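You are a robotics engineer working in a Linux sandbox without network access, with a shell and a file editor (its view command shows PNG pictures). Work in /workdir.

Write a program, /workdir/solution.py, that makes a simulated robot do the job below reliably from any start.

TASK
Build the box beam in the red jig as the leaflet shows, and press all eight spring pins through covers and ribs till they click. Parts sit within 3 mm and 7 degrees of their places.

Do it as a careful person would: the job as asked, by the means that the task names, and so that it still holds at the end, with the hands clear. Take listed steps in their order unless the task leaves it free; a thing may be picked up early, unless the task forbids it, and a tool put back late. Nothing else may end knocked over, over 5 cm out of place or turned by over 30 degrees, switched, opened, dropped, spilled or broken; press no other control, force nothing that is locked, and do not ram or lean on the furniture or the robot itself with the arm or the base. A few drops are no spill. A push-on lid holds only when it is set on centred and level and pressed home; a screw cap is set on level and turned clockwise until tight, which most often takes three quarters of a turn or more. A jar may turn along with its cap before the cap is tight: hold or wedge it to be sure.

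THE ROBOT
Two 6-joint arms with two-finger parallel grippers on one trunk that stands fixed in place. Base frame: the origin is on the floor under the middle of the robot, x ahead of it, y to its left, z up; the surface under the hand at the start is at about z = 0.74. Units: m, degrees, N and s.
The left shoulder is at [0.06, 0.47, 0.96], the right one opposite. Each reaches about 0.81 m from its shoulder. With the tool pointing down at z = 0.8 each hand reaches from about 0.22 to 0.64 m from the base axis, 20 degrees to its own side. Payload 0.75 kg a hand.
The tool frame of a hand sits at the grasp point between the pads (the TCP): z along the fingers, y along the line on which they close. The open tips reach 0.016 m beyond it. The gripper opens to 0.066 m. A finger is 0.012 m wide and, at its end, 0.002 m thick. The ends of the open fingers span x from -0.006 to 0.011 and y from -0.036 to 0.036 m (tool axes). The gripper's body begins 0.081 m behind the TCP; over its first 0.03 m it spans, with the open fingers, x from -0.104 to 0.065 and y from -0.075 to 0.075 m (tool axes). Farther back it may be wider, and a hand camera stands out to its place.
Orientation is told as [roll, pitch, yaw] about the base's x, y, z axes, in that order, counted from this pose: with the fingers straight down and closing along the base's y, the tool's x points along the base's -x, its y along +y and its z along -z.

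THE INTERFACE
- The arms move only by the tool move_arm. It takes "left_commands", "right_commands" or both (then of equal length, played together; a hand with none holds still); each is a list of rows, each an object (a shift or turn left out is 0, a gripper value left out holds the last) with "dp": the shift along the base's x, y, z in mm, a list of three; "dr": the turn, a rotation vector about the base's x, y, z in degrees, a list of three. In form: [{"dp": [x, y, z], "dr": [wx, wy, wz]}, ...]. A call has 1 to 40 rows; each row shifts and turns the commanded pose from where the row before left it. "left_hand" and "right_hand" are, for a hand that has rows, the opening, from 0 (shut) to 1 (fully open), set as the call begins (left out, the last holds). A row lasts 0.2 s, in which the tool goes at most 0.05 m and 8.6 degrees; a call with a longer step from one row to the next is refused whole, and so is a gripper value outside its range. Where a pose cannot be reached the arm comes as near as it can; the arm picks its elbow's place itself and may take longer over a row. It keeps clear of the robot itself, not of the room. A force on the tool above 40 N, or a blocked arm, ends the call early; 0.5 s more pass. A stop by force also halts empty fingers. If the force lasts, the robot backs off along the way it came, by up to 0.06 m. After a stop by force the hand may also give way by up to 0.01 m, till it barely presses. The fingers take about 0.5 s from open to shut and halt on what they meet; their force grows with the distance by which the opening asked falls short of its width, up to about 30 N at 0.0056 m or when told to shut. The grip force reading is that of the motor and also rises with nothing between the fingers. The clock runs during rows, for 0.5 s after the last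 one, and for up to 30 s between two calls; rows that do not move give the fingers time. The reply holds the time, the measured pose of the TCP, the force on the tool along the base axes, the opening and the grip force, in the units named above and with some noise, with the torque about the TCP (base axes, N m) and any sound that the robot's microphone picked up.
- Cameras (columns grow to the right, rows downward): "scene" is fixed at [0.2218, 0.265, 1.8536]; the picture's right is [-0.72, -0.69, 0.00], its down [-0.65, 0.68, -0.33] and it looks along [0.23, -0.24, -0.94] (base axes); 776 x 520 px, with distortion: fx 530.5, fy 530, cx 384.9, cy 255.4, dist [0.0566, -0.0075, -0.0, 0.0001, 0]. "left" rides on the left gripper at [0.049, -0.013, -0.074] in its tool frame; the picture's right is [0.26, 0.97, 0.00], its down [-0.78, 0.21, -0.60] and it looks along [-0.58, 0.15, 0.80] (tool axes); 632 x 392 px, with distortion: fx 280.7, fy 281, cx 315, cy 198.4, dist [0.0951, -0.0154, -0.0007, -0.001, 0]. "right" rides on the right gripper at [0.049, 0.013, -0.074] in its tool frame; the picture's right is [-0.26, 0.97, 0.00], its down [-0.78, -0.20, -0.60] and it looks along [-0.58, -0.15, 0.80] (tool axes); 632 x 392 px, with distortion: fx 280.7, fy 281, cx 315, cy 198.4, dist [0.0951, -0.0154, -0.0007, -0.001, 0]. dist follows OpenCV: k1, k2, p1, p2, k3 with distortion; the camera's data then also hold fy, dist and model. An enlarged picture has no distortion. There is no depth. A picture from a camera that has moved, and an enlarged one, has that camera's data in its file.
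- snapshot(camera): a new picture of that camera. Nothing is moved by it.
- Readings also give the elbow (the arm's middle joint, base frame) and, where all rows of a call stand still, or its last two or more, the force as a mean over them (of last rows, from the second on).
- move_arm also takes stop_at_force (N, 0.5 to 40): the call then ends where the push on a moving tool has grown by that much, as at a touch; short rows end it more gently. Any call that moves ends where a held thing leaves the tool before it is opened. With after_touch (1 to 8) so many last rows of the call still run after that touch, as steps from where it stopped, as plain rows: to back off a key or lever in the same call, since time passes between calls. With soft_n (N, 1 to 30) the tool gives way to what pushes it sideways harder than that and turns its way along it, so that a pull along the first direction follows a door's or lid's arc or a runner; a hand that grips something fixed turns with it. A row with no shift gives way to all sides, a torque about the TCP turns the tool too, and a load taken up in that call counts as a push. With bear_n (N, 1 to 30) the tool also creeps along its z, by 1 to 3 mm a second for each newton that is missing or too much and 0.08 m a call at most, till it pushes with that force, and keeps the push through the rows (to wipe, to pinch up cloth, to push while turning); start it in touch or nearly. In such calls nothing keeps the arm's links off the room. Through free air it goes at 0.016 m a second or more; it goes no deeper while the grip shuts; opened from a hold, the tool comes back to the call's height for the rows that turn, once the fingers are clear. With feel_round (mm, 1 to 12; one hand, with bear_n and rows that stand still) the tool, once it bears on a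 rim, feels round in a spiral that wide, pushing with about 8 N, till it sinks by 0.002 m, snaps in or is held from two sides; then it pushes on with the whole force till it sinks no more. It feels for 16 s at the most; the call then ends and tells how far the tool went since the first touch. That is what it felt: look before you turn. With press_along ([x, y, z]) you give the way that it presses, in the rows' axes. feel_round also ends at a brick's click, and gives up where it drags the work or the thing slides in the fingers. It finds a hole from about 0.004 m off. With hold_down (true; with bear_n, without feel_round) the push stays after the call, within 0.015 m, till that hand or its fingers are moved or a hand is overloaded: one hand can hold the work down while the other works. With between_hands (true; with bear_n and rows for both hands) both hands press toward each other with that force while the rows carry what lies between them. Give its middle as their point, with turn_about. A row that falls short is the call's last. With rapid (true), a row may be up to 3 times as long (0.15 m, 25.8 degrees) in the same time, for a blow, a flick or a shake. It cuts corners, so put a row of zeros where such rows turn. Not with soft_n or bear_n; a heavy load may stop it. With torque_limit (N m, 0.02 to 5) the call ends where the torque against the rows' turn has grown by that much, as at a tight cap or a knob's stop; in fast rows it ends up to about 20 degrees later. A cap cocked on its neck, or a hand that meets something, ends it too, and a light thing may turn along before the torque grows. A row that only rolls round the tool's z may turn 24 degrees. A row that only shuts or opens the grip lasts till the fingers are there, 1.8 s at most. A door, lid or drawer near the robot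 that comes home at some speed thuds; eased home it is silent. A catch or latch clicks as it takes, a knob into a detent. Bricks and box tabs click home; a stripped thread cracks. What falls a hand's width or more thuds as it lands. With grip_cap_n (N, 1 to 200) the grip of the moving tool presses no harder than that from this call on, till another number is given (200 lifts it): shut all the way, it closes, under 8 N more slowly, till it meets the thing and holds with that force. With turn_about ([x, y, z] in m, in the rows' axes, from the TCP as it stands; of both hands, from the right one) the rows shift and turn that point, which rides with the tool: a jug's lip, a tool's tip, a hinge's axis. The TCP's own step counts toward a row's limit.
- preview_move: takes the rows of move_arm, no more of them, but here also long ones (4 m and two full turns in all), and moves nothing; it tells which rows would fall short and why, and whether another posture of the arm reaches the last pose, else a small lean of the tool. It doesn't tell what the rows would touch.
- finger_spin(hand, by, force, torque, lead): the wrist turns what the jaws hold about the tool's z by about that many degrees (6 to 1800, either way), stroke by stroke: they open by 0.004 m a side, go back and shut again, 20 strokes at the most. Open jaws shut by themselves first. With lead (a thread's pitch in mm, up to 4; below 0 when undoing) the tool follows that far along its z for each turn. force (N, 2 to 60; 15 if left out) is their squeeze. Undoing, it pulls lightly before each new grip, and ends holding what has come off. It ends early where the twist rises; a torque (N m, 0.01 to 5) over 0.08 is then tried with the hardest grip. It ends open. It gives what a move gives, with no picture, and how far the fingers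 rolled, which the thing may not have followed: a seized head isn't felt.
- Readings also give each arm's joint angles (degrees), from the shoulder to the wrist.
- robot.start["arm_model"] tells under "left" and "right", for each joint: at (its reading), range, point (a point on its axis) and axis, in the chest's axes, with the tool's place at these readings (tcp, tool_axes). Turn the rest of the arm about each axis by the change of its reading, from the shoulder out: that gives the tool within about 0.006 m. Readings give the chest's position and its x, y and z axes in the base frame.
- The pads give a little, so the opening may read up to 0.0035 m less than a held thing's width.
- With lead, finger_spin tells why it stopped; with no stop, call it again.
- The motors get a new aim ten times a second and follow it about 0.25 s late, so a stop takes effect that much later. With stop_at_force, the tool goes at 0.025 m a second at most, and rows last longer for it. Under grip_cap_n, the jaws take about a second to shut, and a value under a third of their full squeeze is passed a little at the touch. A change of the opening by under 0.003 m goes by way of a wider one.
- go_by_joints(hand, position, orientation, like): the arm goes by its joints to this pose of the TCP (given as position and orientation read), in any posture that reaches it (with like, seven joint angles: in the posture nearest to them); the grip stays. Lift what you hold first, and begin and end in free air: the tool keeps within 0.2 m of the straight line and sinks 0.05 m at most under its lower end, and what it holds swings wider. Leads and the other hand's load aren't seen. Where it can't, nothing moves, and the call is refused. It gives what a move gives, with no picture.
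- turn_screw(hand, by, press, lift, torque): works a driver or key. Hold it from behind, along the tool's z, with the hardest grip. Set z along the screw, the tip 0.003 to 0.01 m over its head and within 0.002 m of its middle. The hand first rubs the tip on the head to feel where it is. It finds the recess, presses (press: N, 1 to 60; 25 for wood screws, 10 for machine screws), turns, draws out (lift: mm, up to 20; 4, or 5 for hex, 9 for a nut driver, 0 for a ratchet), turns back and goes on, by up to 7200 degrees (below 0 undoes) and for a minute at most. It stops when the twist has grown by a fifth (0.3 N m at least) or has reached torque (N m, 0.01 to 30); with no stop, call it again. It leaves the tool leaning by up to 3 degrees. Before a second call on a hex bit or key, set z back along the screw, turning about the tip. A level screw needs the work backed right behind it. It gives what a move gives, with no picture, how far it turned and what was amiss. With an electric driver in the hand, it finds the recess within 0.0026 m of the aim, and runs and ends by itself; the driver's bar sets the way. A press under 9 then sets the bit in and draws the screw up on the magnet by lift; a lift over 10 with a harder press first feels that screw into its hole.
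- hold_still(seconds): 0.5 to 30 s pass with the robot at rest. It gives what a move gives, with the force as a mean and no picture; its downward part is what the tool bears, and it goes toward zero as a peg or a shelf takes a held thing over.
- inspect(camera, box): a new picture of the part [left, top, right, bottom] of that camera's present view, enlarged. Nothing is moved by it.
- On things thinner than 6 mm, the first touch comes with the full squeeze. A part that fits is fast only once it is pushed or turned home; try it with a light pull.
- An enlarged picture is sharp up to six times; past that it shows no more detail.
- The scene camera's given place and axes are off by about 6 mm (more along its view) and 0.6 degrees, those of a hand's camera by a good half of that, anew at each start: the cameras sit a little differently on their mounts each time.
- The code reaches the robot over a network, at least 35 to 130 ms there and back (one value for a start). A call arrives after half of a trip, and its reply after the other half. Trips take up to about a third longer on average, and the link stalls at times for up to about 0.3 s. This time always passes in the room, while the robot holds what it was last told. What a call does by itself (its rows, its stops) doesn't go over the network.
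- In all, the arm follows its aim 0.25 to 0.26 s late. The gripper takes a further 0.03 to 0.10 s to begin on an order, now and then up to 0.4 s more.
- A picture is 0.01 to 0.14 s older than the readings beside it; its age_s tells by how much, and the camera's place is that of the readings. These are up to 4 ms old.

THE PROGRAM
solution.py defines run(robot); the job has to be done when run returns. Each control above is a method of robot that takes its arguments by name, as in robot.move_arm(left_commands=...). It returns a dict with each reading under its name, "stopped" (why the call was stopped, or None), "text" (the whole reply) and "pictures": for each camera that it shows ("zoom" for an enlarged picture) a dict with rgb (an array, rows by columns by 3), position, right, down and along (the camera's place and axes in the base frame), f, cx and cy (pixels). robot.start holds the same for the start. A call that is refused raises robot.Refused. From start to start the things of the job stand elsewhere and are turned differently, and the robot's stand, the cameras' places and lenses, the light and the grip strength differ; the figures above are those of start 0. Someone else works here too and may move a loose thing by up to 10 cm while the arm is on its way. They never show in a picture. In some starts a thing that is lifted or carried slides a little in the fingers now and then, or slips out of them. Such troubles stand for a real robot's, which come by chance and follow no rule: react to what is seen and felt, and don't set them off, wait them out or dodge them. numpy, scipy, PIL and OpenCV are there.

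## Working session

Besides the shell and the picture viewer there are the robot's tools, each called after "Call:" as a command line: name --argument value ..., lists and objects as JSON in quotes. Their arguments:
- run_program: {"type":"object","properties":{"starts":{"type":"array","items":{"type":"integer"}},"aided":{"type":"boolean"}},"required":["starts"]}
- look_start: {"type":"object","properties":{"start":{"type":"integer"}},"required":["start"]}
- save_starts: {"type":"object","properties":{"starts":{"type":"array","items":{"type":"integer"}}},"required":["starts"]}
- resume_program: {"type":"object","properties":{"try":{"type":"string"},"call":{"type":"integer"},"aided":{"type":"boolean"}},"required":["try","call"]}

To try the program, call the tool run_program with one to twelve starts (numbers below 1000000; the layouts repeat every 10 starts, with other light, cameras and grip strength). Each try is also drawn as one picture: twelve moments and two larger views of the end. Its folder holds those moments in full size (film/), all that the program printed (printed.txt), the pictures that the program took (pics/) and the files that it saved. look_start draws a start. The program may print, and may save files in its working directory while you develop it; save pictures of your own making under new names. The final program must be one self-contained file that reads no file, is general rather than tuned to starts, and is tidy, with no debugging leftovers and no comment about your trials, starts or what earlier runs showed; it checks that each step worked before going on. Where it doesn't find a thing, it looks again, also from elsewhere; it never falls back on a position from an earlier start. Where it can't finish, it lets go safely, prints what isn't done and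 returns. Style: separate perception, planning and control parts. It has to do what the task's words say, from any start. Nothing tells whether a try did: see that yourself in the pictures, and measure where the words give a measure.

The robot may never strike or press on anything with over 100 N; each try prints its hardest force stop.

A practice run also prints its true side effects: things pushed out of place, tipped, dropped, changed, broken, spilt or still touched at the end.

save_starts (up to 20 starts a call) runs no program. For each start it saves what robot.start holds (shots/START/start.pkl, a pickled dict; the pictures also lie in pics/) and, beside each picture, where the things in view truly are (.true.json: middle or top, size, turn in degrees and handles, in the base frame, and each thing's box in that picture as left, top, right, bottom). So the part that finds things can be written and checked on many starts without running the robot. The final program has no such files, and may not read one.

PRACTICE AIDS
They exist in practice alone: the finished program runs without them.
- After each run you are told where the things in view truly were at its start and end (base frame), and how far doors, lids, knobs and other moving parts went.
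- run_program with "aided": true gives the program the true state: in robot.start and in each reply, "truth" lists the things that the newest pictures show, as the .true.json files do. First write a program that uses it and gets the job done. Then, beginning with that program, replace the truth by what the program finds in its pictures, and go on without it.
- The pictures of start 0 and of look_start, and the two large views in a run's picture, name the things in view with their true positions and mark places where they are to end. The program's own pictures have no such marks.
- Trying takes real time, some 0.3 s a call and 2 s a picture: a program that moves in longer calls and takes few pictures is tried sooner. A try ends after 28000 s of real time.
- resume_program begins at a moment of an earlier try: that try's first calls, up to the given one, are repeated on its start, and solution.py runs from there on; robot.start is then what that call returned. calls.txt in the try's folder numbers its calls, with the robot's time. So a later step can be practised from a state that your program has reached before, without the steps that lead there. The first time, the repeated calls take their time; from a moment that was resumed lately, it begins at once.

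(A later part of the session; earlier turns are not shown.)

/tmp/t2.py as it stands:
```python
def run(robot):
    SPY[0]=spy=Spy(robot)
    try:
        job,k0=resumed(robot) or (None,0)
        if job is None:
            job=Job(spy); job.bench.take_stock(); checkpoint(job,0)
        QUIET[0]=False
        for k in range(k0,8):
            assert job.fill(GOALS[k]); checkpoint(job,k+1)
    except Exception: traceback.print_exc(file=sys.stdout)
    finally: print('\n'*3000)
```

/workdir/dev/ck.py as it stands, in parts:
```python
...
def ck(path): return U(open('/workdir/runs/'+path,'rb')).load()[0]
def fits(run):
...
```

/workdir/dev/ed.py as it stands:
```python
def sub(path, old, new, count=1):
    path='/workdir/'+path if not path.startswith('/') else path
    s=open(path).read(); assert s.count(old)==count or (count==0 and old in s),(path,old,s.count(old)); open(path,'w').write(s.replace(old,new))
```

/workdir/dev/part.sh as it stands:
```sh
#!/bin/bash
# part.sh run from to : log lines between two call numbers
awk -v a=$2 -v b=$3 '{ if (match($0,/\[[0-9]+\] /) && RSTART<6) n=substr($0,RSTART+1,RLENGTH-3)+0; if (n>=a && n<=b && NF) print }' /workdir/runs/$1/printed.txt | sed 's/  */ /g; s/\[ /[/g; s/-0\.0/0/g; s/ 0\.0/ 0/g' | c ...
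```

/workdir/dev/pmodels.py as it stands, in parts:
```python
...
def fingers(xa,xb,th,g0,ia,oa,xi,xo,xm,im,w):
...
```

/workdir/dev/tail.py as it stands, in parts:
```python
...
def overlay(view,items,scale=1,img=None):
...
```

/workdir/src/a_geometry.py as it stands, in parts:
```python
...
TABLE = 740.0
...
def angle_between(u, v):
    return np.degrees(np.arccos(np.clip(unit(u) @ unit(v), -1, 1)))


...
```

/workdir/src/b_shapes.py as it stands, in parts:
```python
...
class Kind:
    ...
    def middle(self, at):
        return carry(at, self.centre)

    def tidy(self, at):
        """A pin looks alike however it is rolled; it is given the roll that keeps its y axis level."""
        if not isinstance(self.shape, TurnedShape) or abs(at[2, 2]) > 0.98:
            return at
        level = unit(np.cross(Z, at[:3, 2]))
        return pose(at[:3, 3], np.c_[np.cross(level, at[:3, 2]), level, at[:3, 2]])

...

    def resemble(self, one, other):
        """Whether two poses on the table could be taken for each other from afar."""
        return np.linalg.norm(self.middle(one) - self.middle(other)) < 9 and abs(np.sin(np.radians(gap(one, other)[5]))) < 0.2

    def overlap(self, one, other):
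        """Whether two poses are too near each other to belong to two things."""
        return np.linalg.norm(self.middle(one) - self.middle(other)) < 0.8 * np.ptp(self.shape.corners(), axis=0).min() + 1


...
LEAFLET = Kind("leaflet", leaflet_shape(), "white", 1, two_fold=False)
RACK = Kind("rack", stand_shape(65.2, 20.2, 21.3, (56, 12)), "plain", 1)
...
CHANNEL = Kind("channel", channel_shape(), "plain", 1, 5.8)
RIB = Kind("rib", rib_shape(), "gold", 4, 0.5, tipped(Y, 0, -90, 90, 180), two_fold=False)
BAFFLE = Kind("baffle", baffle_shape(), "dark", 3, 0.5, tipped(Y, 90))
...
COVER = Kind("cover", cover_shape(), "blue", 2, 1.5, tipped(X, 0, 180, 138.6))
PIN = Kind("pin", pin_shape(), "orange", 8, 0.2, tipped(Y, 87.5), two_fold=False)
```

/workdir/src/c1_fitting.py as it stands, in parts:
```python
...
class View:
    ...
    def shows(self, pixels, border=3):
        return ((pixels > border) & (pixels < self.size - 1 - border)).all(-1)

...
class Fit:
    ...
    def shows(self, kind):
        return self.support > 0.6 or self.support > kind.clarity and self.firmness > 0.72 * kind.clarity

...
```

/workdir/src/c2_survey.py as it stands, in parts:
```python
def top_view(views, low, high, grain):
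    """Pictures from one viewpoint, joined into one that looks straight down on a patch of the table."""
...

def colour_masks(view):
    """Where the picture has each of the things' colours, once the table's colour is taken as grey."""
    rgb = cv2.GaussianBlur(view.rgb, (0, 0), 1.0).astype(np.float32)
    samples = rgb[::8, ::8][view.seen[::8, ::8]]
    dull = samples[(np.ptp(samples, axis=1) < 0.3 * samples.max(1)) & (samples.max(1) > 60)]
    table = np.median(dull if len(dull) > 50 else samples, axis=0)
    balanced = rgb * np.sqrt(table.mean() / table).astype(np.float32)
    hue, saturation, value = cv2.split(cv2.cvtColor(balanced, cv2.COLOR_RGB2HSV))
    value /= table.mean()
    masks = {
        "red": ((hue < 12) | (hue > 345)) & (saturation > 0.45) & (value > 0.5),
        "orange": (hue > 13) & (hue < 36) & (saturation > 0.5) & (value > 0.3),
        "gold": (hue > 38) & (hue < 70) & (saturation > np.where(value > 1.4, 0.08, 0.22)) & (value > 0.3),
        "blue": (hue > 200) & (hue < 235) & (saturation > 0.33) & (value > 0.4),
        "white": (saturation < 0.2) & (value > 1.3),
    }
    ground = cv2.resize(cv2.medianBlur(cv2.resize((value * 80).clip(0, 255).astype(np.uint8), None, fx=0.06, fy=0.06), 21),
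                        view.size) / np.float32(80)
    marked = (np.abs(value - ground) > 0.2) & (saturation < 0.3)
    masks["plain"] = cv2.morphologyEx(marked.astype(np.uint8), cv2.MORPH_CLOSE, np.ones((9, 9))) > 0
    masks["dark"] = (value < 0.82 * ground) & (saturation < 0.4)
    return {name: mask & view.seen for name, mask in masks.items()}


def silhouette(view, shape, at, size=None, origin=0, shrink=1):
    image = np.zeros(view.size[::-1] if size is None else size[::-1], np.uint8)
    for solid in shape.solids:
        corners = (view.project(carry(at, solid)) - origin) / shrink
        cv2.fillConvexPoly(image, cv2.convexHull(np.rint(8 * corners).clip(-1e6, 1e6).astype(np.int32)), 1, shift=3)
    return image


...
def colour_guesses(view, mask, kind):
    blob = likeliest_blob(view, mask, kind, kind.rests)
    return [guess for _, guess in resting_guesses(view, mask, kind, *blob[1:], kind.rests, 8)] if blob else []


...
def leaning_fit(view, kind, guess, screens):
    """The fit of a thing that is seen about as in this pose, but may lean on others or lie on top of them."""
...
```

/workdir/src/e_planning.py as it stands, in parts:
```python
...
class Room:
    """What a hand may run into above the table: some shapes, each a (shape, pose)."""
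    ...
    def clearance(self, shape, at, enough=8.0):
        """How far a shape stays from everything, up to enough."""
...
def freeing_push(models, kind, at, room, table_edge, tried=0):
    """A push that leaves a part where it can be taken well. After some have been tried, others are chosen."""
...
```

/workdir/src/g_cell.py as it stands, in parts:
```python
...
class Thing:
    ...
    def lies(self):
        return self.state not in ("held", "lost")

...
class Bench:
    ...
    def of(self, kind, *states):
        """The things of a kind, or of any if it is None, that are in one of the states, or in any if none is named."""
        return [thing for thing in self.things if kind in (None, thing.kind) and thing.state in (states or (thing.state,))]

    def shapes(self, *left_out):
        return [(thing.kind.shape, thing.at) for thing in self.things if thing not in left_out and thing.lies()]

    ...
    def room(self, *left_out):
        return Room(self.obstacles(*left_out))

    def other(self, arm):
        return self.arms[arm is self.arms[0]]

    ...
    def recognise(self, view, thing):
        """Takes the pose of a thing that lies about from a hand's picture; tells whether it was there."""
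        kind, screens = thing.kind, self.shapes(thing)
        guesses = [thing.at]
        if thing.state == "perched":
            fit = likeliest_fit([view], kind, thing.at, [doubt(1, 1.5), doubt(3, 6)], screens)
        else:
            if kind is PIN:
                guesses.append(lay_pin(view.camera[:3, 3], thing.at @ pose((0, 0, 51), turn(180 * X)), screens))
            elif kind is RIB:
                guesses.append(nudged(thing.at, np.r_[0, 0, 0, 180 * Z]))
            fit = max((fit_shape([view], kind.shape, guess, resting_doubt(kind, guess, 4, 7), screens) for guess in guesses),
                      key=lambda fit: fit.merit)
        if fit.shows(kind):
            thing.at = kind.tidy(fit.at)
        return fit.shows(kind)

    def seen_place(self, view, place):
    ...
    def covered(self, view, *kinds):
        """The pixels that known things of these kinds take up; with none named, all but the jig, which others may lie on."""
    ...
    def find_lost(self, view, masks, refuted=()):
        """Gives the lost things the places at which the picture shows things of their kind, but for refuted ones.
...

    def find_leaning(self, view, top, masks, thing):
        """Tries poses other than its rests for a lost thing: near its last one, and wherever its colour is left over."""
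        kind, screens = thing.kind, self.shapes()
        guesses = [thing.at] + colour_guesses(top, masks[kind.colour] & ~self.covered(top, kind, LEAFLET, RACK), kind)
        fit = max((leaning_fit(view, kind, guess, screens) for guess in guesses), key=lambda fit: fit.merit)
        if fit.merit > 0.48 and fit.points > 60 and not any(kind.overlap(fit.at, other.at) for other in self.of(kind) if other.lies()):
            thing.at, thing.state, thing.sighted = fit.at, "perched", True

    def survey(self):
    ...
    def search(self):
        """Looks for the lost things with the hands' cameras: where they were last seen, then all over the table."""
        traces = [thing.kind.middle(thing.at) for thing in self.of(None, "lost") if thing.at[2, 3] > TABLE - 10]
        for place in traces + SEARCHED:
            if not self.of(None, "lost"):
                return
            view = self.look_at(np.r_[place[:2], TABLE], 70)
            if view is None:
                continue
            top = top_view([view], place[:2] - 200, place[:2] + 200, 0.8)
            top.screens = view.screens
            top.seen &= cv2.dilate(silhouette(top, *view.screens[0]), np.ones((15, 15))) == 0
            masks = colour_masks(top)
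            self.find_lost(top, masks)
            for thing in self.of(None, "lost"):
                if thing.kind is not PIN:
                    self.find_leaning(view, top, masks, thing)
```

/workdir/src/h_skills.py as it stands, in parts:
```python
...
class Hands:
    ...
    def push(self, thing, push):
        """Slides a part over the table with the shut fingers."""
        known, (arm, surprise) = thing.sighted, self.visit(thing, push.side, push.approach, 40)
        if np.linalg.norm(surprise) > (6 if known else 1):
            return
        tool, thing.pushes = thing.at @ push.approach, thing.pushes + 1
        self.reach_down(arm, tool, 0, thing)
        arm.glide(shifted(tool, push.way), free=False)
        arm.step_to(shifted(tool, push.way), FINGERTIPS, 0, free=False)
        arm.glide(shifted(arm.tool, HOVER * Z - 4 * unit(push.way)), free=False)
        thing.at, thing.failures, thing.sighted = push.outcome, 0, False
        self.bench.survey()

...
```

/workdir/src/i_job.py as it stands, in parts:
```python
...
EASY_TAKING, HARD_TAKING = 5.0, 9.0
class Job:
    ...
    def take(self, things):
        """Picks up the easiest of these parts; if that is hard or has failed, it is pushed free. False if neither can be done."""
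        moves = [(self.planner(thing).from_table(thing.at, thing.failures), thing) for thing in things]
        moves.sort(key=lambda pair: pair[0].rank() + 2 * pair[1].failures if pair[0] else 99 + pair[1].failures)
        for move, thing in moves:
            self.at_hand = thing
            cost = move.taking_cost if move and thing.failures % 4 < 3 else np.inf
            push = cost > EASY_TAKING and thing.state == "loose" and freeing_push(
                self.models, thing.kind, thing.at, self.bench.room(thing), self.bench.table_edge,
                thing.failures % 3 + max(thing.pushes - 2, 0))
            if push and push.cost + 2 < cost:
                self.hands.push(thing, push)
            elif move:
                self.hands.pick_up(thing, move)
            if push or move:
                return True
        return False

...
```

```bash
cd /workdir; sed -n 268,365p src/e_planning.py; for k in 32 35; do echo == $k; dev/part.sh 039_start$k 0 999 150 | grep -v 'glide\|seen_pl\|step h[34-] \|step h-1\|^the \|^lea\|grip [1-9]\|look_at' | tail -32; done
```

```text
            opening = min(width + spare, FULL_OPENING)
            (hand, landed), least = hand_on_table(opening, side, tool), 5.0
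            for above in (shifted(landed, rise * Z) for rise in (0, 10, 24)):
                least = min(least, self.room.clearance(hand, above, 5.0))
                if least < 0.2 or own.clearance(hand, above, 3.0) < (1.7 if skewed else 0.8):
                    break
            else:
                shutting = (self.room.clearance(*hand_on_table(part, side, tool), 1) for part in np.arange(opening - 8, width, -8))
                if landed[2, 3] < tool[2, 3] + 9 and all(clearance > 0 for clearance in shutting):
                    choices.append((0.3 * rank + ((5 - least) / 3) ** 2, opening))
                    if least >= 5:
                        break
        if choices and skewed:
            squared = tool @ inverse(self.grasps[index].tool)
            choices = choices if self.room.clearance(self.kind.shape, squared, 1.0) > 0 else []
        crowding, self.openings[place, index] = min(choices, default=(np.inf, None))
        self.cost[place, index] += crowding
        return False

    def check_best(self, index):
        return self.check(self.cost[:, index].argmin(), index)

    def easiest(self, limit=np.inf):
        """The cheapest grasp that has room, and its cost; that is infinite if none stays under the limit."""
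        while True:
            total = self.cost.min(0) + self.own
            index = total.argmin()
            if not total[index] < limit:
                return index, np.inf
            if self.check_best(index):
                return index, total[index]


def takings(models, kind, at, room, failures=0, twisted=True):
    """For each arm, the ways to take a part up from where it lies. Each failure brings other ways to the fore."""
    grasps = GRASPS[kind] + ROUGH_GRASPS.get(kind, [])
    grasps = [grasp for grasp in grasps if at[2, :3] @ grasp.tool[:3, 2] < -0.35] or grasps
    twists = TWISTS[kind] if twisted and kind in TWISTS else [(0, 0)]
    sources = [Reach(model, kind, grasps, [at], room, SPARES, twists=twists) for model in models]
    for source in sources * (failures > 1):
        source.cost += 3 * np.random.default_rng(failures).random(len(source.grasps))
    for source in sources * (kind is CHANNEL):
        loads = [source.model.linkage.loads(q, kind.weight)[1] for q in source.model.joints(source.tools[0])]
        source.cost += (np.maximum(np.array(loads) + 0.6 - SHOULDER_STRENGTH, 0) / 0.6) ** 2
    return sources


def taking_cost(models, kind, at, room, limit=np.inf):
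    return min(source.easiest(limit)[1] for source in takings(models, kind, at, room))


class Move:
    """One carry of a part: who takes it and how, and where it goes: to its goal, onto the table, or to the other hand."""

    def __init__(self, cost, source, index, destination, final=False, taker=None):
        place, grasp = source.cost[:, index].argmin(), source.grasps[index]
        self.cost, self.side = cost, source.model.side
        self.twist, self.taking_cost = source.twists[place], source.cost[place, index]
        self.grasp = Grasp(grasp.tool, grasp.point, grasp.width, 0, grasp.fine and abs(self.twist[1]) < 20, grasp.twist)
        self.approach = inverse(source.poses[place]) @ source.tools[place, index]
        self.opening, self.destination, self.final, self.taker = source.openings[place, index], destination, final, taker

    def rank(self):
        return self.cost - 2.5 * self.final

    def still_fits(self, model, kind, at, room):
        """Whether the grasp is about as good with the part in this pose; the opening is picked anew."""
        reach = Reach(model, kind, [self.grasp], [at], room, SPARES, twists=[self.twist])
        reach.check(0, 0)
        self.opening = reach.openings[0, 0]
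        return reach.cost[0, 0] < self.taking_cost + 2.5


def direct_move(source, goal):
    """Takes the part to its goal in the grasp in which it is picked up; the goal has the source's grasps."""
    while True:
        twists = source.twists[source.cost.argmin(0)]
        total = source.cost.min(0) + goal.cost.min(0) + source.own + 3 * twists.any(1)
        total[~source.fine | (np.abs(twists[:, 1]) > 20)] = np.inf
        index = total.argmin()
        if not np.isfinite(total[index]):
            return None
        if source.check_best(index) and goal.check_best(index):
            return Move(total[index], source, index, goal.poses[goal.cost[:, index].argmin()], final=True)


def staged_move(source, put, take, goal, spot_costs, limit):
    """Sets the part down where an arm can take it again in a grasp that suits the goal."""
    while True:
        first, second = source.cost.min(0) + source.own / 2 + put.cost, take.cost + goal.cost.min(0) + goal.own
        total = first.min(1) + second.min(1) + spot_costs
        spot = total.argmin()
        if not total[spot] < limit:
            return None
        one, two = first[spot].argmin(), second[spot].argmin()
        if source.check_best(one) and goal.check_best(two) and put.check(spot, one) and take.check(spot, two):
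            return Move(total[spot], source, one, put.poses[spot])

== 32
 [196] recognise 0.56/0.52 n234 d [-2.9 -2.4 -0.7 -0.2 0.1 0.4] TRUE[-2.6 1.2 -0.9]
 [196] recognise 0.29/0.20 n253 d [-3.2 -3.0 -0.1 -0.1 -0.1 -1.8] TRUE[-2.8 0.6 -0.3]
 [199] step h0 [-0.4 -0.4 0.1] rot 0.4
 [200] grip 0 -> 16.9 force 26.4
 [202] hold #1 0.44/0.36 0.60/0.56 d [-3.8 4.6 -0.2 0.4 -0.1 0.9] TRUE[-3.4 1.8 -1.0]
HELD [-4.2 -0.3 4.3 -0.3 -0.2 -0.9]
SET DOWN [282. 132. 740.] t42L
 [204] hold #0 0.57/0.53 0.57/0.53 d [-0.1 0.3 -0.2 0.1 0 0.2] TRUE[-4.4 2.6 -1.2]
SETTLED rib
=== checkpoint call 209 (goal 0) t=549 cpu=53
### rib drop
PICK rib [281. 244. 759.] by left t32L o38 w18 sk[0 0] cost 0 final False
 [214] recognise 0.64/0.63 n178 d [0.2 0.5 -0.4 -0.1 -0.1 -0.2] TRUE[-0.4 4.5 -0.5]
 [214] recognise 0.44/0.35 n201 d [1.9 -0.6 -0.2 0 -0.1 -0.2] TRUE[1.2 3.5 -0.3]
 [217] step h0 [-0.4 -0.2 -0.6] rot 0.8
 [218] grip 0 -> 16.6 force 27.0
 [220] hold #1 0.57/0.42 0.63/0.54 d [-0.7 -2.7 -0.2 -1.2 -0.5 -0.2] TRUE[-1.5 2.7 -1.4]
DROPPED rib [555.87 25.61 779.92]
SURVEY baf[544 205 779] baf[544 245 779] baf[544 285 779] cha[361 60 762] rib[351 351 759] rib[550 21 749] rib[408 287 759] rib[285 135 759] cov[332 -
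 now loose [549.99 21.07 748.96] [-1. -0. -0.] TRUE[-2.0 5.1 -10.0]
=== checkpoint call 233 (goal 0) t=603 cpu=58
PUSH rib [550. 21. 749.] by left t30H way [-9. -13. 0.]
 [236] recognise 0.60/0.42 n175 d [1.6 -0.2 -3.1 0.2 -0.1 -0.7] TRUE[-0.6 5.0 -13.2]
 [236] recognise 0.30/0.06 n168 d [3.1 -1.9 0.1 0 0 -0.5]
PUSH rib [551. 21. 746.] by left t30H way [-9. -13. 0.]
 [239] recognise 0.54/0.49 n157 d [0.7 0.7 -1.4 0.2 0 -0.4] TRUE[0.0 5.8 -14.6]
 [239] recognise 0.21/0.06 n155 d [-4.5 -2.7 0 0 0 0.2] TRUE[17.0 33.3 -13.2]
 [242] step h0 [1.6 0.3 1.0] rot 1.0
 [244] step h0 [2.8 -0.2 3.5] rot 0.5
SURVEY baf[544 205 779] baf[544 245 779] baf[544 285 779] cha[361 60 762] rib[351 351 759] rib[540 14 759] rib[408 287 759] rib[285 135 759] cov[332 -
SETTLED rib
RESULT calls 255 real 438
== 35
 [136] grip 0 -> 13.4 force 6.8
 [137] grip 0 -> 12.4 force 33.3
 [139] hold #1 0.39/0.36 0.46/0.41 0.49/0.44 d [-1.6 0.7 -0.3 0 -0.1 -1.5] TRUE[4.6 -1.9 -0.7]
HELD [-1.4 -0.7 0.7 1.0 -0.4 1.1]
SET DOWN [282. 229. 745.] t39L
 [141] hold #0 0.38/0.26 0.43/0.32 0.45/0.33 d [-0.2 -0.1 0.3 0 0 -0.1] TRUE[7.0 -2.1 -1.2]
SETTLED pin
### high rib
PICK rib [371. 205. 759.] by left t42L o56 w18 sk[-42 0] cost 5.7 final False
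 [149] recognise 0.58/0.55 n238 d [0.5 -0.4 -0.8 -0.2 0 -0.4] TRUE[7.2 -1.9 -0.8]
 [149] recognise 0.31/0.20 n291 d [0.4 -1.1 0 -0.2 0.2 2.1] TRUE[7.1 -2.6 0]
 [152] step h0 [-0.4 1.1 0.1] rot 0.8
 [153] grip 0 -> 17.1 force 33.5
 [155] hold #0 0.51/0.45 0.52/0.46 0.52/0.46 d [0.3 0 -0.2 -0.2 -0.5 0.1] TRUE[6.6 -2.3 -0.7]
HELD [0.4 -0.1 0.2 0.2 -0.1 -0.3]
SET DOWN [441. 308. 740.] t42L
 [157] hold #0 0.50/0.44 0.50/0.45 0.50/0.45 d [0.1 0.2 -0.2 0.1 -0.2 0] TRUE[7.5 -0.3 -1.0]
SETTLED rib
=== checkpoint call 162 (goal 0) t=429 cpu=18
### rib drop
PICK rib [382. 380. 759.] by left t15H o38 w18 sk[0 0] cost 0 final False
 [165] recognise 0.55/0.51 n184 d [0.5 1.5 -0.8 0.4 0 -0.5] TRUE[7.9 -0.5 -0.8]
 [165] recognise 0.40/0.37 n195 d [0.5 1.5 -0.5 0.4 0 -0.4] TRUE[8.0 -0.6 -0.5]
 [168] step h0 [0.5 0.4 -0.4] rot 0.9
 [169] grip 0 -> 15.7 force 32.9
 [171] hold #1 0.57/0.51 0.62/0.58 d [0.9 2.4 -1.0 2.5 -2.2 0.3] TRUE[8.3 -0.3 -2.7]
DROPPED rib [565.87 118.99 785.74]
SURVEY baf[552 298 779] baf[552 338 779] baf[552 378 779] cha[383 -2 763] rib[442 308 759] rib[465 427 759] rib[567 125 749] rib[673 224 759] cov[363 
 now loose [566.66 124.64 748.88] [1. 0. -0.] TRUE[10.7 -3.4 -10.1]
=== checkpoint call 187 (goal 0) t=472 cpu=21
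UNSETTLED rib
RESULT calls 187 real 298
```

```bash
cd /workdir; cat dev/tail.py; cat dev/t2.py; cat dev/t4.py; cat dev/ck.py dev/build.py
```

```text
# ---------------- development only ----------------
import pickle,time,traceback,sys,os,io
np.set_printoptions(precision=2,suppress=True,linewidth=170)
class Spy:
    def __init__(s,robot,n=0): s._r=robot; s.n=n; s.start=robot.start; s.Refused=robot.Refused; s.last=robot.start; s.truth=None
    def __getattr__(s,name):
        f=getattr(s._r,name)
        def call(**k):
            r=f(**k); s.n+=1; s.last=r if 'time' in r else s.last
            if r.get('truth'): s.truth=r['truth']
            extra=[l for l in r['text'].splitlines() if 'stops so far' not in l and any(w in l.lower() for w in ('heard','sound','click','thud','stop','short','felt','sank'))]
            if extra: print('   [%d] %s: %s'%(s.n,name,' / '.join(extra)[:400]))
            return r
        return call
G=globals(); SPY=[None]; QUIET=[True]; KEEP=[False]; VIEWS=[]
NAMED={k:v for k,v in G.items() if isinstance(v,(Kind,type))}
NAMED.update({k+'.shape':v.shape for k,v in list(NAMED.items()) if isinstance(v,Kind)}); NAMED.update({'goal%d'%i:g for i,g in enumerate(GOALS)})
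IDS={id(v):k for k,v in NAMED.items()}
class P(pickle.Pickler):
    def persistent_id(s,o): return 'robot' if o is SPY[0] else IDS.get(id(o))
class U(pickle.Unpickler):
    def persistent_load(s,k): return SPY[0] if k=='robot' else NAMED[k]
def checkpoint(job,k):
    for a in job.bench.arms: a.reply={x:v for x,v in a.reply.items() if x!='pictures'}
    P(open('ck_%d.pkl'%SPY[0].n,'wb')).dump((job,k)); print('=== checkpoint call %d (goal %s) t=%.0f cpu=%.0f'%(SPY[0].n,k,SPY[0].last['time'],time.process_time()))
def overlay(view,items,scale=1,img=None):
    im=cv2.resize(view.rgb[:,:,::-1],None,fx=scale,fy=scale,interpolation=cv2.INTER_CUBIC).copy() if img is None else img
    for shape,at,*rest in items:
        t=Trace(view,shape,at,rest[0] if rest else (),count=2000)
        if not len(t.points): continue
        px,n,_=t.linearise(at); off,st=t.match(px,n,1.5)
        for p,o,s in zip(px,off,st):
            c=(0,255,0) if s>0.3 and abs(o)<1.3 else (0,0,255)
            q=((p+0.5)*scale-0.5).round().astype(int); im[q[1],q[0]]=c
            if scale>1: im[q[1]:q[1]+2,q[0]:q[0]+2]=c
    return im
_fit=fit_shape; _lik=likeliest_fit; IM={}; HOLD=[]
def f1(v): return '['+' '.join('%.1f'%x for x in v)+']'
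def draw(view,shape,at,screens):
    n=SPY[0].n
    if view.size[0]<800:
        IM[n]=overlay(view,[(shape,at,screens)],2,IM.get(n)); cv2.imwrite('v%03d.jpg'%n,IM[n],[1,80])
        for m in [m for m in IM if m!=n]: del IM[m]
def keep(who,name,views,shape,guess,spread,screens,at):
    if KEEP[0]: P(open('fits.pkl','ab')).dump((SPY[0].n,who,name,[(cv2.imencode('.jpg',v.rgb,[1,97])[1],v.f,v.middle,v.camera,v.screens) for v in views],shape,guess,spread,screens,at))
def true_off(kind,at):
    T=[1000*np.array(t['centre']) for t in (SPY[0].truth or []) if kind.name in t['name'] and 'centre' in t]
    if not T: return ''
    d=min((kind.middle(at)-t for t in T),key=np.linalg.norm)
    return ' TRUE'+f1(d) if np.linalg.norm(d)<40 else ''
def likeliest_fit(views,kind,guess,spreads,screens=()):
    HOLD.clear(); fit=_lik(views,kind,guess,spreads,screens); who=sys._getframe(1).f_code.co_name
    print('   [%d] %s #%d %s d %s%s'%(SPY[0].n,who.replace('check_',''),HOLD.index(fit),' '.join('%.2f/%.2f'%(f.support,f.firmness) for f in HOLD),f1(gap(guess,fit.at)),true_off(kind,fit.at)))
    draw(views[-1],kind.shape,fit.at,screens); keep(who,kind.name,views,kind.shape,guess,spreads,screens,fit.at)
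    return fit
def fit_shape(views,shape,guess,spread,screens=(),tries=6):
    fit=_fit(views,shape,guess,spread,screens,tries); who=sys._getframe(1).f_code.co_name
    if who=='<genexpr>' or who=='<listcomp>': who=sys._getframe(2).f_code.co_name
    if who=='likeliest_fit': HOLD.append(fit)
    elif not QUIET[0] and who!='best_resting_fit':
        name=IDS.get(id(shape),'beam').split('.')[0]
        print('   [%d] %s %.2f/%.2f n%d d %s%s'%(SPY[0].n,who,fit.support,fit.firmness,fit.points,f1(gap(guess,fit.at)),true_off(G[name],fit.at) if name in G else ''))
        draw(views[0],shape,fit.at,screens); keep(who,name,views,shape,guess,spread,screens,fit.at)
    return fit
def trace(cls,name,say):
    f=getattr(cls,name)
    def g(s,*a,**k):
        r=f(s,*a,**k)
        if not QUIET[0]: print(say(s,r,*a,**k))
        return r
    setattr(cls,name,g)
def before(cls,name,say):
    f=getattr(cls,name)
    def g(s,*a,**k):
        print(say(s,*a,**k)); return f(s,*a,**k)
    setattr(cls,name,g)
def tilt(t): return 't%.0f%s'%(angle_between(t[:3,2],-Z),'H' if t[2,0]>0 else 'L')
trace(Arm,'step_to',lambda s,r,goal,point,height,free=True,**k:'   [%d] step h%.0f %s rot %.1f'%(SPY[0].n,height,f1(-s.miss(goal,point)),np.linalg.norm(gap(goal,s.tool)[3:])))
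trace(Arm,'glide',lambda s,r,*t,**k:'   [%d] glide %s'%(SPY[0].n,f1(gap(t[-1],s.tool))))
trace(Arm,'grip',lambda s,r,o,*a:'   [%d] grip %s -> %.1f force %.1f'%(SPY[0].n,o,s.width,s.reading('grasp_force')))
before(Hands,'pick_up',lambda s,th,m:'PICK %s %s by %s %s o%s w%s sk%s cost %.1f final %s'%(th.kind.name,th.kind.middle(th.at).round(),m.side,tilt(th.at@m.approach),m.opening,m.grasp.width,m.twist,m.cost,m.final))
before(Hands,'set_down',lambda s,a,d:'SET DOWN %s %s'%(d[:3,3].round(),tilt(d@inverse(a.load.in_hand))))
before(Hands,'hand_over',lambda s,a,m:'HAND OVER %s %s %s'%(m.destination[:3,3].round(),tilt(m.destination@inverse(a.load.in_hand)),tilt(m.destination@m.taker.approach)))
before(Hands,'build_in',lambda s,a,g,d:'BUILD IN %s %s by %s %s bend %.0f'%(g.kind.name,g.in_channel[:3,3],a.side,tilt(d@inverse(a.load.in_hand)),a.model.joints(d@inverse(a.load.in_hand))[2]-a.linkage.crook))
_send=Arm.send
def send(s,commands,*a,**k):
    q0,aim0,c0=s.q.copy(),s.aim.copy(),s.command.copy()
    try: return _send(s,commands,*a,**k)
    finally:
        pickle.dump(dict(n=SPY[0].n,side=s.side,who=sys._getframe(1).f_code.co_name,q0=q0,aim0=aim0,c0=c0,commands=np.array(commands),c1=s.command,aim=s.aim,q=s.q,payload=s.payload,astray=s.astray,free=sys._getframe(1).f_locals.get('free',True),
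                         F=s.reading('ft_force'),M=s.reading('moment'),terms=s.slack.terms.copy(),raw=s.reading('joint angles')),open('moves.pkl','ab')) if KEEP[0] else 0
Arm.send=send
def resumed(robot):
    """resume_program: the checkpoint is named in /workdir/dev/resume.txt"""
    if robot.start['time']<1: return None
    path=open('/workdir/dev/resume.txt').read().strip(); SPY[0].n=int(path.split('_')[-1][:-4])
    return U(open(path,'rb')).load()
trace(Bench,'survey',lambda s,r:'SURVEY '+' '.join('%s%s%s'%(t.kind.name[:3],t.kind.middle(t.at).round().astype(int),'LOST' if t.state=='lost' else '') for t in s.things if t.state in('loose','lost')))
trace(Arm,'press',lambda s,r,f:'   [%d] press %d at %s F %s w %.1f'%(SPY[0].n,f,f1(s.tool[:3,3]),f1(s.reading('ft_force')),s.width))
before(Hands,'push',lambda s,th,p:'PUSH %s %s by %s %s way %s'%(th.kind.name,th.kind.middle(th.at).round(),p.side,tilt(th.at@p.approach),p.way.round()))
before(Hands,'discard',lambda s,a:'DISCARD %s'%a.load.kind.name)
before(Hands,'press_home',lambda s,th,d:'PRESS HOME %s'%f1(gap(d,th.at)))
trace(Bench,'look_at',lambda s,r,t,*a:'   [%d] look_at %s %s'%(SPY[0].n,t.round(),'none' if r is None else 'from %s'%(r.camera[:3,3]-t).round()))
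_search=Bench.search
def search(s):
    if s.of(None,'lost'): print('SEARCH',[t.kind.name for t in s.of(None,'lost')])
    return _search(s)
Bench.search=search
_setback=Setback.__init__
def sb(s,*a): print('!! [%d] %s'%(SPY[0].n,str(a[0])[:150])); _setback(s,*a)
Setback.__init__=sb
SETBACKS_PER_GOAL=7; KEEP[0]=True
def run(robot):
    SPY[0]=spy=Spy(robot); t0=time.time()
    try:
        job,k0=resumed(robot) or (None,0)
        if job is None:
            job=Job(spy); job.bench.take_stock(); print(' '.join('%s%s%s'%(t.kind.name[:3],t.kind.middle(t.at).round().astype(int),'LOST' if t.state=='lost' else '') for t in job.bench.things)); checkpoint(job,0)
        QUIET[0]=False
        for k in range(k0,18):
            if not job.fill(GOALS[k]): break
            checkpoint(job,k+1)
        job.leave()
        print('RESULT',18-len(job.open_goals()),'calls',spy.n,'real %.0f'%(time.time()-t0))
    except Exception: traceback.print_exc(file=sys.stdout)
    finally: print('\n'*3000)
KEEP[0]=True
def attempt(job,f,*a):
    try: return f(*a)
    except Setback:
        try: job.recover()
        except Setback: pass
def settle(job,th,done,n=7):
    for _ in range(n):
        arm=next((a for a in job.bench.arms if a.load),None)
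        if done(): return print('SETTLED',th.kind.name)
        if arm: attempt(job,job.deliver,arm)
        elif th.state=='lost': attempt(job,job.bench.survey)
        else: attempt(job,job.take,[th])
    print('UNSETTLED' if not done() else 'SETTLED',th.kind.name)
def drop(job,th,place,yaw,rot,h):
    b=job.bench; J=b.of(JIG)[0].at; p=carry(J,place); m=job.models[int(p[1]<0)]
    s=takings([m],th.kind,th.at,b.room(th))[0]; i,c=s.easiest()
    if not np.isfinite(c): return print('no drop')
    attempt(job,job.hands.pick_up,th,Move(c,s,i,None))
    arm=next((a for a in b.arms if a.load),None)
    if not arm: return
    away=p-arm.linkage.shoulder
    tool=pose(np.r_[p[:2],740+h],about_z(np.degrees(np.arctan2(away[1],away[0])))@about_y(-rot)@POINTING_DOWN@about_z(yaw))
    tool=shifted(tool,(p-th.kind.middle(tool@th.in_hand))*[1,1,0])
    arm.travel(tool,b.room()); arm.grip(50); th.at=arm.tool@th.in_hand; th.state='lost'; arm.load=None
    print('DROPPED',th.kind.name,th.kind.middle(th.at)); attempt(job,b.survey); print('   now',th.state,th.kind.middle(th.at),th.at[2,:3],true_off(th.kind,th.at))
def forced(job,th,pick,twist=(0,0)):
    b=job.bench; best=None; gs=[g for g in GRASPS[th.kind]+ROUGH_GRASPS[th.kind] if pick(g)]
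    for m in job.models:
        s=Reach(m,th.kind,gs,[th.at],b.room(th),SPARES,twists=[twist,(-twist[0],-twist[1])]); i,c=s.easiest()
        if np.isfinite(c) and (best is None or c<best.cost): best=Move(c,s,i,None)
    if best is None: return print('no forced grasp')
    attempt(job,job.hands.pick_up,th,best)
    arm=next((a for a in b.arms if a.load),None)
    if arm: print('HELD',f1(gap(inverse(th.grasp.tool),th.in_hand))); settle(job,th,lambda:th.state=='loose',3)
def steep(g,up): return angle_between(g.tool[:3,2],-up)>40
def run(robot):
    SPY[0]=spy=Spy(robot); t0=time.time()
    try:
        job=Job(spy); b=job.bench; b.take_stock(); print(' '.join('%s%s%s'%(t.kind.name[:3],t.kind.middle(t.at).round().astype(int),'LOST' if t.state=='lost' else '') for t in b.things)); checkpoint(job,0)
        QUIET[0]=False; k=int(os.getcwd().split('start')[-1])%10
        easy=lambda th: th.state=='loose' and taking_cost(job.models,th.kind,th.at,b.room(th),1.2)<1.2
        things=b.of(PIN,'loose')+b.of(RIB,'loose'); good=[p for p in things if easy(p)]
        for th in [th for th in things if th not in good and th.at[0,3]>570 and taking_cost(job.models,th.kind,th.at,b.room(th),1.5)>1.5]:
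            print('### hard',th.kind.name); settle(job,th,lambda:th.state=='loose' and th.at[0,3]<520)
        checkpoint(job,0)
        pins=[p for p in good if p.kind is PIN]
        print('### end on'); forced(job,pins[0],lambda g:g.width==45 and steep(g,-X))
        print('### skew'); forced(job,pins[1],lambda g:g.width==12 and g.fine and steep(g,-X),(48,0))
        ribs=sorted([p for p in good if p.kind is RIB],key=lambda t:t.at[0,3])
        print('### high rib'); forced(job,ribs[0],lambda g:g.twist==42 and steep(g,Z),((30,0),(42,0))[k%2])
        checkpoint(job,0); J=b.of(JIG)[0].at; far=np.sign(J[0,1])
        th=ribs[1]; print('### rib drop')
        drop(job,th,(60,far*55,0),(0,90,40,-60)[k%4],30,65); checkpoint(job,0); settle(job,th,lambda:th.state=='loose' and th.at[2,2]>0.99)
        print('RESULT calls',spy.n,'real %.0f'%(time.time()-t0))
    except Exception: traceback.print_exc(file=sys.stdout)
    finally: print('\n'*3000)
from vis import *
exec(open('/workdir/dev/tail.py').read())
SPY[0]=object()
def ck(path): return U(open('/workdir/runs/'+path,'rb')).load()[0]
def fits(run):
    f=open('/workdir/runs/%s/fits.pkl'%run,'rb'); out=[]
    while True:
        try: n,who,name,vs,shape,guess,spread,screens,at=U(f).load()
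        except EOFError: return out
        views=[]
        for png,fo,mid,cam,scr in vs:
            v=View(dict(f=fo,cx=mid[0],cy=mid[1],rgb=cv2.imdecode(png,1)),cam); v.screens=scr; views.append(v)
        out.append(dict(n=n,who=who,name=name,view=v,views=views,shape=shape,guess=guess,spread=spread,screens=screens,at=at))
import sys,glob
parts=sorted(glob.glob('/workdir/src/*.py'))
s=''.join(open(p).read() for p in parts)
for tail in sys.argv[1:]: s+='\n\n'+open(tail).read()
open('/workdir/solution.py','w').write(s)
compile(s,'solution.py','exec'); print(len(s.splitlines()),'lines')
```

```bash
cd /workdir; cat dev/ed.py; cat > /tmp/e1.py <<'EOF'
import sys; sys.path.insert(0,'/workdir/dev')
from ed import sub
G='/workdir/src/g_cell.py'
sub(G,'''        if fit.shows(kind):
            thing.at = kind.tidy(fit.at)
        return fit.shows(kind)
''','''        sound = fit.shows(kind) and (kind not in PLATES or Room(screens).clearance(kind.shape, fit.at, 1) > -2.5)
        if sound:
            thing.at = kind.tidy(fit.at)
        return sound or kind in PLATES and self.find_leaning(view, thing)
''')
sub(G,'''    def find_leaning(self, view, top, masks, thing):
        """Tries poses other than its rests for a lost thing: near its last one, and wherever its colour is left over."""
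        kind, screens = thing.kind, self.shapes()
        guesses = [thing.at] + colour_guesses(top, masks[kind.colour] & ~self.covered(top, kind, LEAFLET, RACK), kind)
        fit = max((leaning_fit(view, kind, guess, screens) for guess in guesses), key=lambda fit: fit.merit)
        if fit.merit > 0.48 and fit.points > 60 and not any(kind.overlap(fit.at, other.at) for other in self.of(kind) if other.lies()):
            thing.at, thing.state, thing.sighted = fit.at, "perched", True
''','''    def find_leaning(self, view, thing, place=None):
        """Tries poses other than its rests for a thing: near its last one, and wherever its colour is left over."""
        kind, screens, thing.state = thing.kind, self.shapes(thing), "lost"
        top = from_above(view, kind.middle(thing.at), 70) if place is None else from_above(view, place, 200)
        guesses = [thing.at] + colour_guesses(top, colour_masks(top)[kind.colour] & ~self.covered(top, kind, LEAFLET, RACK), kind)
        fit = max((leaning_fit(view, kind, guess, screens) for guess in guesses), key=lambda fit: fit.merit)
        if fit.merit > 0.48 and fit.points > 60 and not any(kind.overlap(fit.at, other.at) for other in self.of(kind) if other.lies()):
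            thing.at, thing.state, thing.sighted = fit.at, "loose" if kind.lies_flat(fit.at) else "perched", True
        return thing.lies()
''')
sub(G,'''            top = top_view([view], place[:2] - 200, place[:2] + 200, 0.8)
            top.screens = view.screens
            top.seen &= cv2.dilate(silhouette(top, *view.screens[0]), np.ones((15, 15))) == 0
            masks = colour_masks(top)
            self.find_lost(top, masks)
            for thing in self.of(None, "lost"):
                if thing.kind is not PIN:
                    self.find_leaning(view, top, masks, thing)
''','''            top = from_above(view, place, 200)
            self.find_lost(top, colour_masks(top))
            for thing in self.of(None, "lost"):
                if thing.kind in PLATES:
                    self.find_leaning(view, thing, place)
''')
sub('/workdir/src/c2_survey.py','''def colour_masks(view):''','''def from_above(view, place, reach):
    """A hand's picture as a top view of the table round a place, without the fingers."""
    top = top_view([view], place[:2] - reach, place[:2] + reach, 0.8)
    top.screens = view.screens
    top.seen &= cv2.dilate(silhouette(top, *view.screens[0]), np.ones((15, 15))) == 0
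    return top


def colour_masks(view):''')
sub('/workdir/src/b_shapes.py','''    def resemble(self''','''    def lies_flat(self, at):
        """Whether a pose is one of its rests on the table."""
        return any(angle_between(at[2, :3], rest[2, :3]) < 4 and abs(self.middle(at)[2] - self.middle(rest)[2] - TABLE) < 2.5
                   for rest in self.rests)

    def resemble(self''')
open('/workdir/src/b_shapes.py','a').write('PLATES = (CHANNEL, RIB, BAFFLE, COVER)\n')
sub('/workdir/src/i_job.py','''            push = cost > EASY_TAKING and thing.state == "loose" and freeing_push(''','''            push = (cost > EASY_TAKING if thing.state == "loose" else np.isinf(cost)) and freeing_push(''')
sub('/workdir/src/h_skills.py','''thing.at, thing.failures, thing.sighted = push.outcome, 0, False''','''thing.at, thing.state, thing.failures, thing.sighted = push.outcome, "loose", 0, False''')
EOF
python3 /tmp/e1.py; ls runs/039_start3[259]/ck*; cat dev/vis.py | head -30; tail -3 src/b_shapes.py
```

```text
def sub(path, old, new, count=1):
    path='/workdir/'+path if not path.startswith('/') else path
    s=open(path).read(); assert s.count(old)==count or (count==0 and old in s),(path,old,s.count(old)); open(path,'w').write(s.replace(old,new))
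runs/039_start32/ck_161.pkl
runs/039_start32/ck_209.pkl
runs/039_start32/ck_233.pkl
runs/039_start32/ck_60.pkl
runs/039_start35/ck_110.pkl
runs/039_start35/ck_162.pkl
runs/039_start35/ck_187.pkl
runs/039_start35/ck_49.pkl
runs/039_start39/ck_153.pkl
runs/039_start39/ck_174.pkl
runs/039_start39/ck_45.pkl
runs/039_start39/ck_98.pkl
import sys,pickle,time,glob
sys.path[:0]=['/workdir/dev']
exec(''.join(open(p).read() for p in sorted(glob.glob('/workdir/src/*.py'))))
from mont import montage
np.set_printoptions(precision=2,suppress=True,linewidth=170)
def overlay(view,items,scale=1,img=None):
    im=cv2.resize(view.rgb[:,:,::-1],None,fx=scale,fy=scale,interpolation=cv2.INTER_CUBIC).copy() if img is None else img
    for shape,at,*rest in items:
        t=Trace(view,shape,at,rest[0] if rest else (),count=2000)
        if not len(t.points): continue
        px,n,_=t.linearise(at); off,st=t.match(px,n,1.5)
        for p,o,s in zip(px,off,st):
            c=(0,255,0) if s>0.3 and abs(o)<1.3 else (0,0,255)
            q=((p+0.5)*scale-0.5).round().astype(int); im[q[1],q[0]]=c
            if scale>1: im[q[1]:q[1]+2,q[0]:q[0]+2]=c
    return im
def load(run,zoom=True):
    L=pickle.load(open(f'/workdir/runs/{run}/log.pkl','rb'))
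    return [l for l in L if l[0]=='pic' and (not zoom or 'dist' not in l[3])]
COVER = Kind("cover", cover_shape(), "blue", 2, 1.5, tipped(X, 0, 180, 138.6))
PIN = Kind("pin", pin_shape(), "orange", 8, 0.2, tipped(Y, 87.5), two_fold=False)
PLATES = (CHANNEL, RIB, BAFFLE, COVER)
```

```bash
cd /workdir; cat > /tmp/l1.py <<'EOF'
import sys; sys.path.insert(0,'/workdir/dev')
from ck import *
SPY[0]=type('S',(),dict(n=0,truth=None))(); draw=lambda *a:None
import ck as C; C.draw=lambda *a:None
ims=[]
for run,c,ns in (('039_start32','ck_233',(236,239)),('039_start39','ck_174',range(175,260))):
    job=ck(run+'/'+c+'.pkl'); b=job.bench; seen=set()
    for f in fits(run):
        if f['n'] in ns and f['who']=='recognise' and f['name']=='RIB' and f['n'] not in seen:
            seen.add(f['n'])
            th=min(b.of(RIB),key=lambda t:np.linalg.norm(t.at[:3,3]-f['guess'][:3,3])); th.at=f['guess']; th.state='loose'
            t=time.time(); ok=b.recognise(f['view'],th)
            print(run,f['n'],ok,th.state,RIB.middle(th.at),th.at[2,:3],'%.1fs'%(time.time()-t))
            ims.append(overlay(f['view'],[(RIB.shape,th.at,b.shapes(th))],1))
cv2.imwrite('/tmp/l1.png',np.vstack([np.hstack(ims[:2]),np.hstack(ims[2:4])]))
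job=ck('039_start32/ck_60.pkl'); b=job.bench
for th in b.of(None,'loose'): print(th.kind.name, round(b.room(th).clearance(th.kind.shape,th.at,1),1), th.kind.lies_flat(th.at), end='; ')
EOF
python3 /tmp/l1.py
```

```text
039_start32 236 True loose [551.41  21.02 745.8 ] [-1. -0. -0.] 0.2s
039_start32 239 True loose [552.03  21.83 744.34] [-1.   -0.   -0.01] 0.1s
039_start39 177 True perched [630.83  66.49 753.63] [ 0.98  0.09 -0.18] 0.2s
039_start39 194 True perched [631.01  66.6  753.22] [ 0.98  0.09 -0.17] 0.2s
039_start39 211 True perched [631.04  66.75 753.58] [ 0.98  0.09 -0.18] 0.2s
039_start39 228 True perched [630.83  66.5  753.88] [ 0.98  0.08 -0.16] 0.2s
039_start39 245 True perched [630.91  66.42 753.09] [ 0.98  0.09 -0.15] 0.2s
baffle -0.4 False; baffle 0.2 False; baffle -0.4 False; channel 1 True; rib 1 True; rib 1 True; rib 1 True; rib 1 True; cover 1 True; cover 1 True; pin 1 True; pin 1 True; pin 1 True; pin 1 True; pin 1 True; pin -0.2 True; pin 1 True; pin 1 True; 
```

```bash
cd /workdir; grep -n "def heights" -A14 src/a_geometry.py; cat > /tmp/l2.py <<'EOF'
import sys; sys.path.insert(0,'/workdir/dev')
from ck import *
SPY[0]=type('S',(),dict(n=0,truth=None))(); draw=lambda *a:None
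import ck as C; C.draw=lambda *a:None
ims=[]
for run,c,ns in (('039_start32','ck_233',(236,239)),):
    job=ck(run+'/'+c+'.pkl'); b=job.bench; seen=set()
    for f in fits(run):
        if f['n'] in ns and f['who']=='recognise' and f['name']=='RIB' and f['n'] not in seen:
            seen.add(f['n'])
            th=min(b.of(RIB),key=lambda t:np.linalg.norm(t.at[:3,3]-f['guess'][:3,3])); th.at=f['guess']; th.state='loose'
            ims.append(overlay(f['view'],[(RIB.shape,f['at'],b.shapes(th))],1))
            C.QUIET[0]=False
            t=time.time(); ok=b.find_leaning(f['view'],th)
            print(run,f['n'],ok,th.state,RIB.middle(th.at),th.at[2,:3],'%.1fs'%(time.time()-t))
            ims.append(overlay(f['view'],[(RIB.shape,th.at,b.shapes(th))],1))
cv2.imwrite('/tmp/l1.png',np.vstack([np.hstack(ims[:2]),np.hstack(ims[2:4])]))
EOF
cd /tmp; python3 /tmp/l2.py
```

```text
143:    def heights(self, at, places):
144-        """How high the solids reach over places on the table, given the shape's pose."""
145-        planes = self.planes().astype(float)
146-        normals = planes[..., :3] @ at[:3, :3].T
147-        level = normals[..., :2] @ (places - at[:2, 3]).T + planes[..., 3:]
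148-        crossing = -level / np.where(np.abs(normals[..., 2:]) < 1e-4, 1e-4, normals[..., 2:])
149-        tops = np.where(normals[..., 2:] > -1e-4, crossing, np.inf).min(1)
150-        bottoms = np.where(normals[..., 2:] <= -1e-4, crossing, -np.inf).max(1)
151-        return np.where(tops > bottoms, tops + at[2, 3], TABLE).max(0)
152-
153-    def hides(self, points, eye, margin):
154-        """Which points lie behind the solids, grown by margin, as seen from eye (all in own axes)."""
155-        planes = self.planes()
156-        at_point = planes[..., :3] @ points.T.astype(np.float32) + (planes[..., 3:] - np.float32(margin))
157-        at_eye = planes[..., :3] @ eye.astype(np.float32)[:, None] + (planes[..., 3:] - np.float32(margin))
039_start32 236 True perched [551.24  20.82 743.71] [-1.   -0.06  0.03] 0.7s
039_start32 239 True perched [550.75  19.16 741.13] [-0.99  0.    0.15] 0.7s
```

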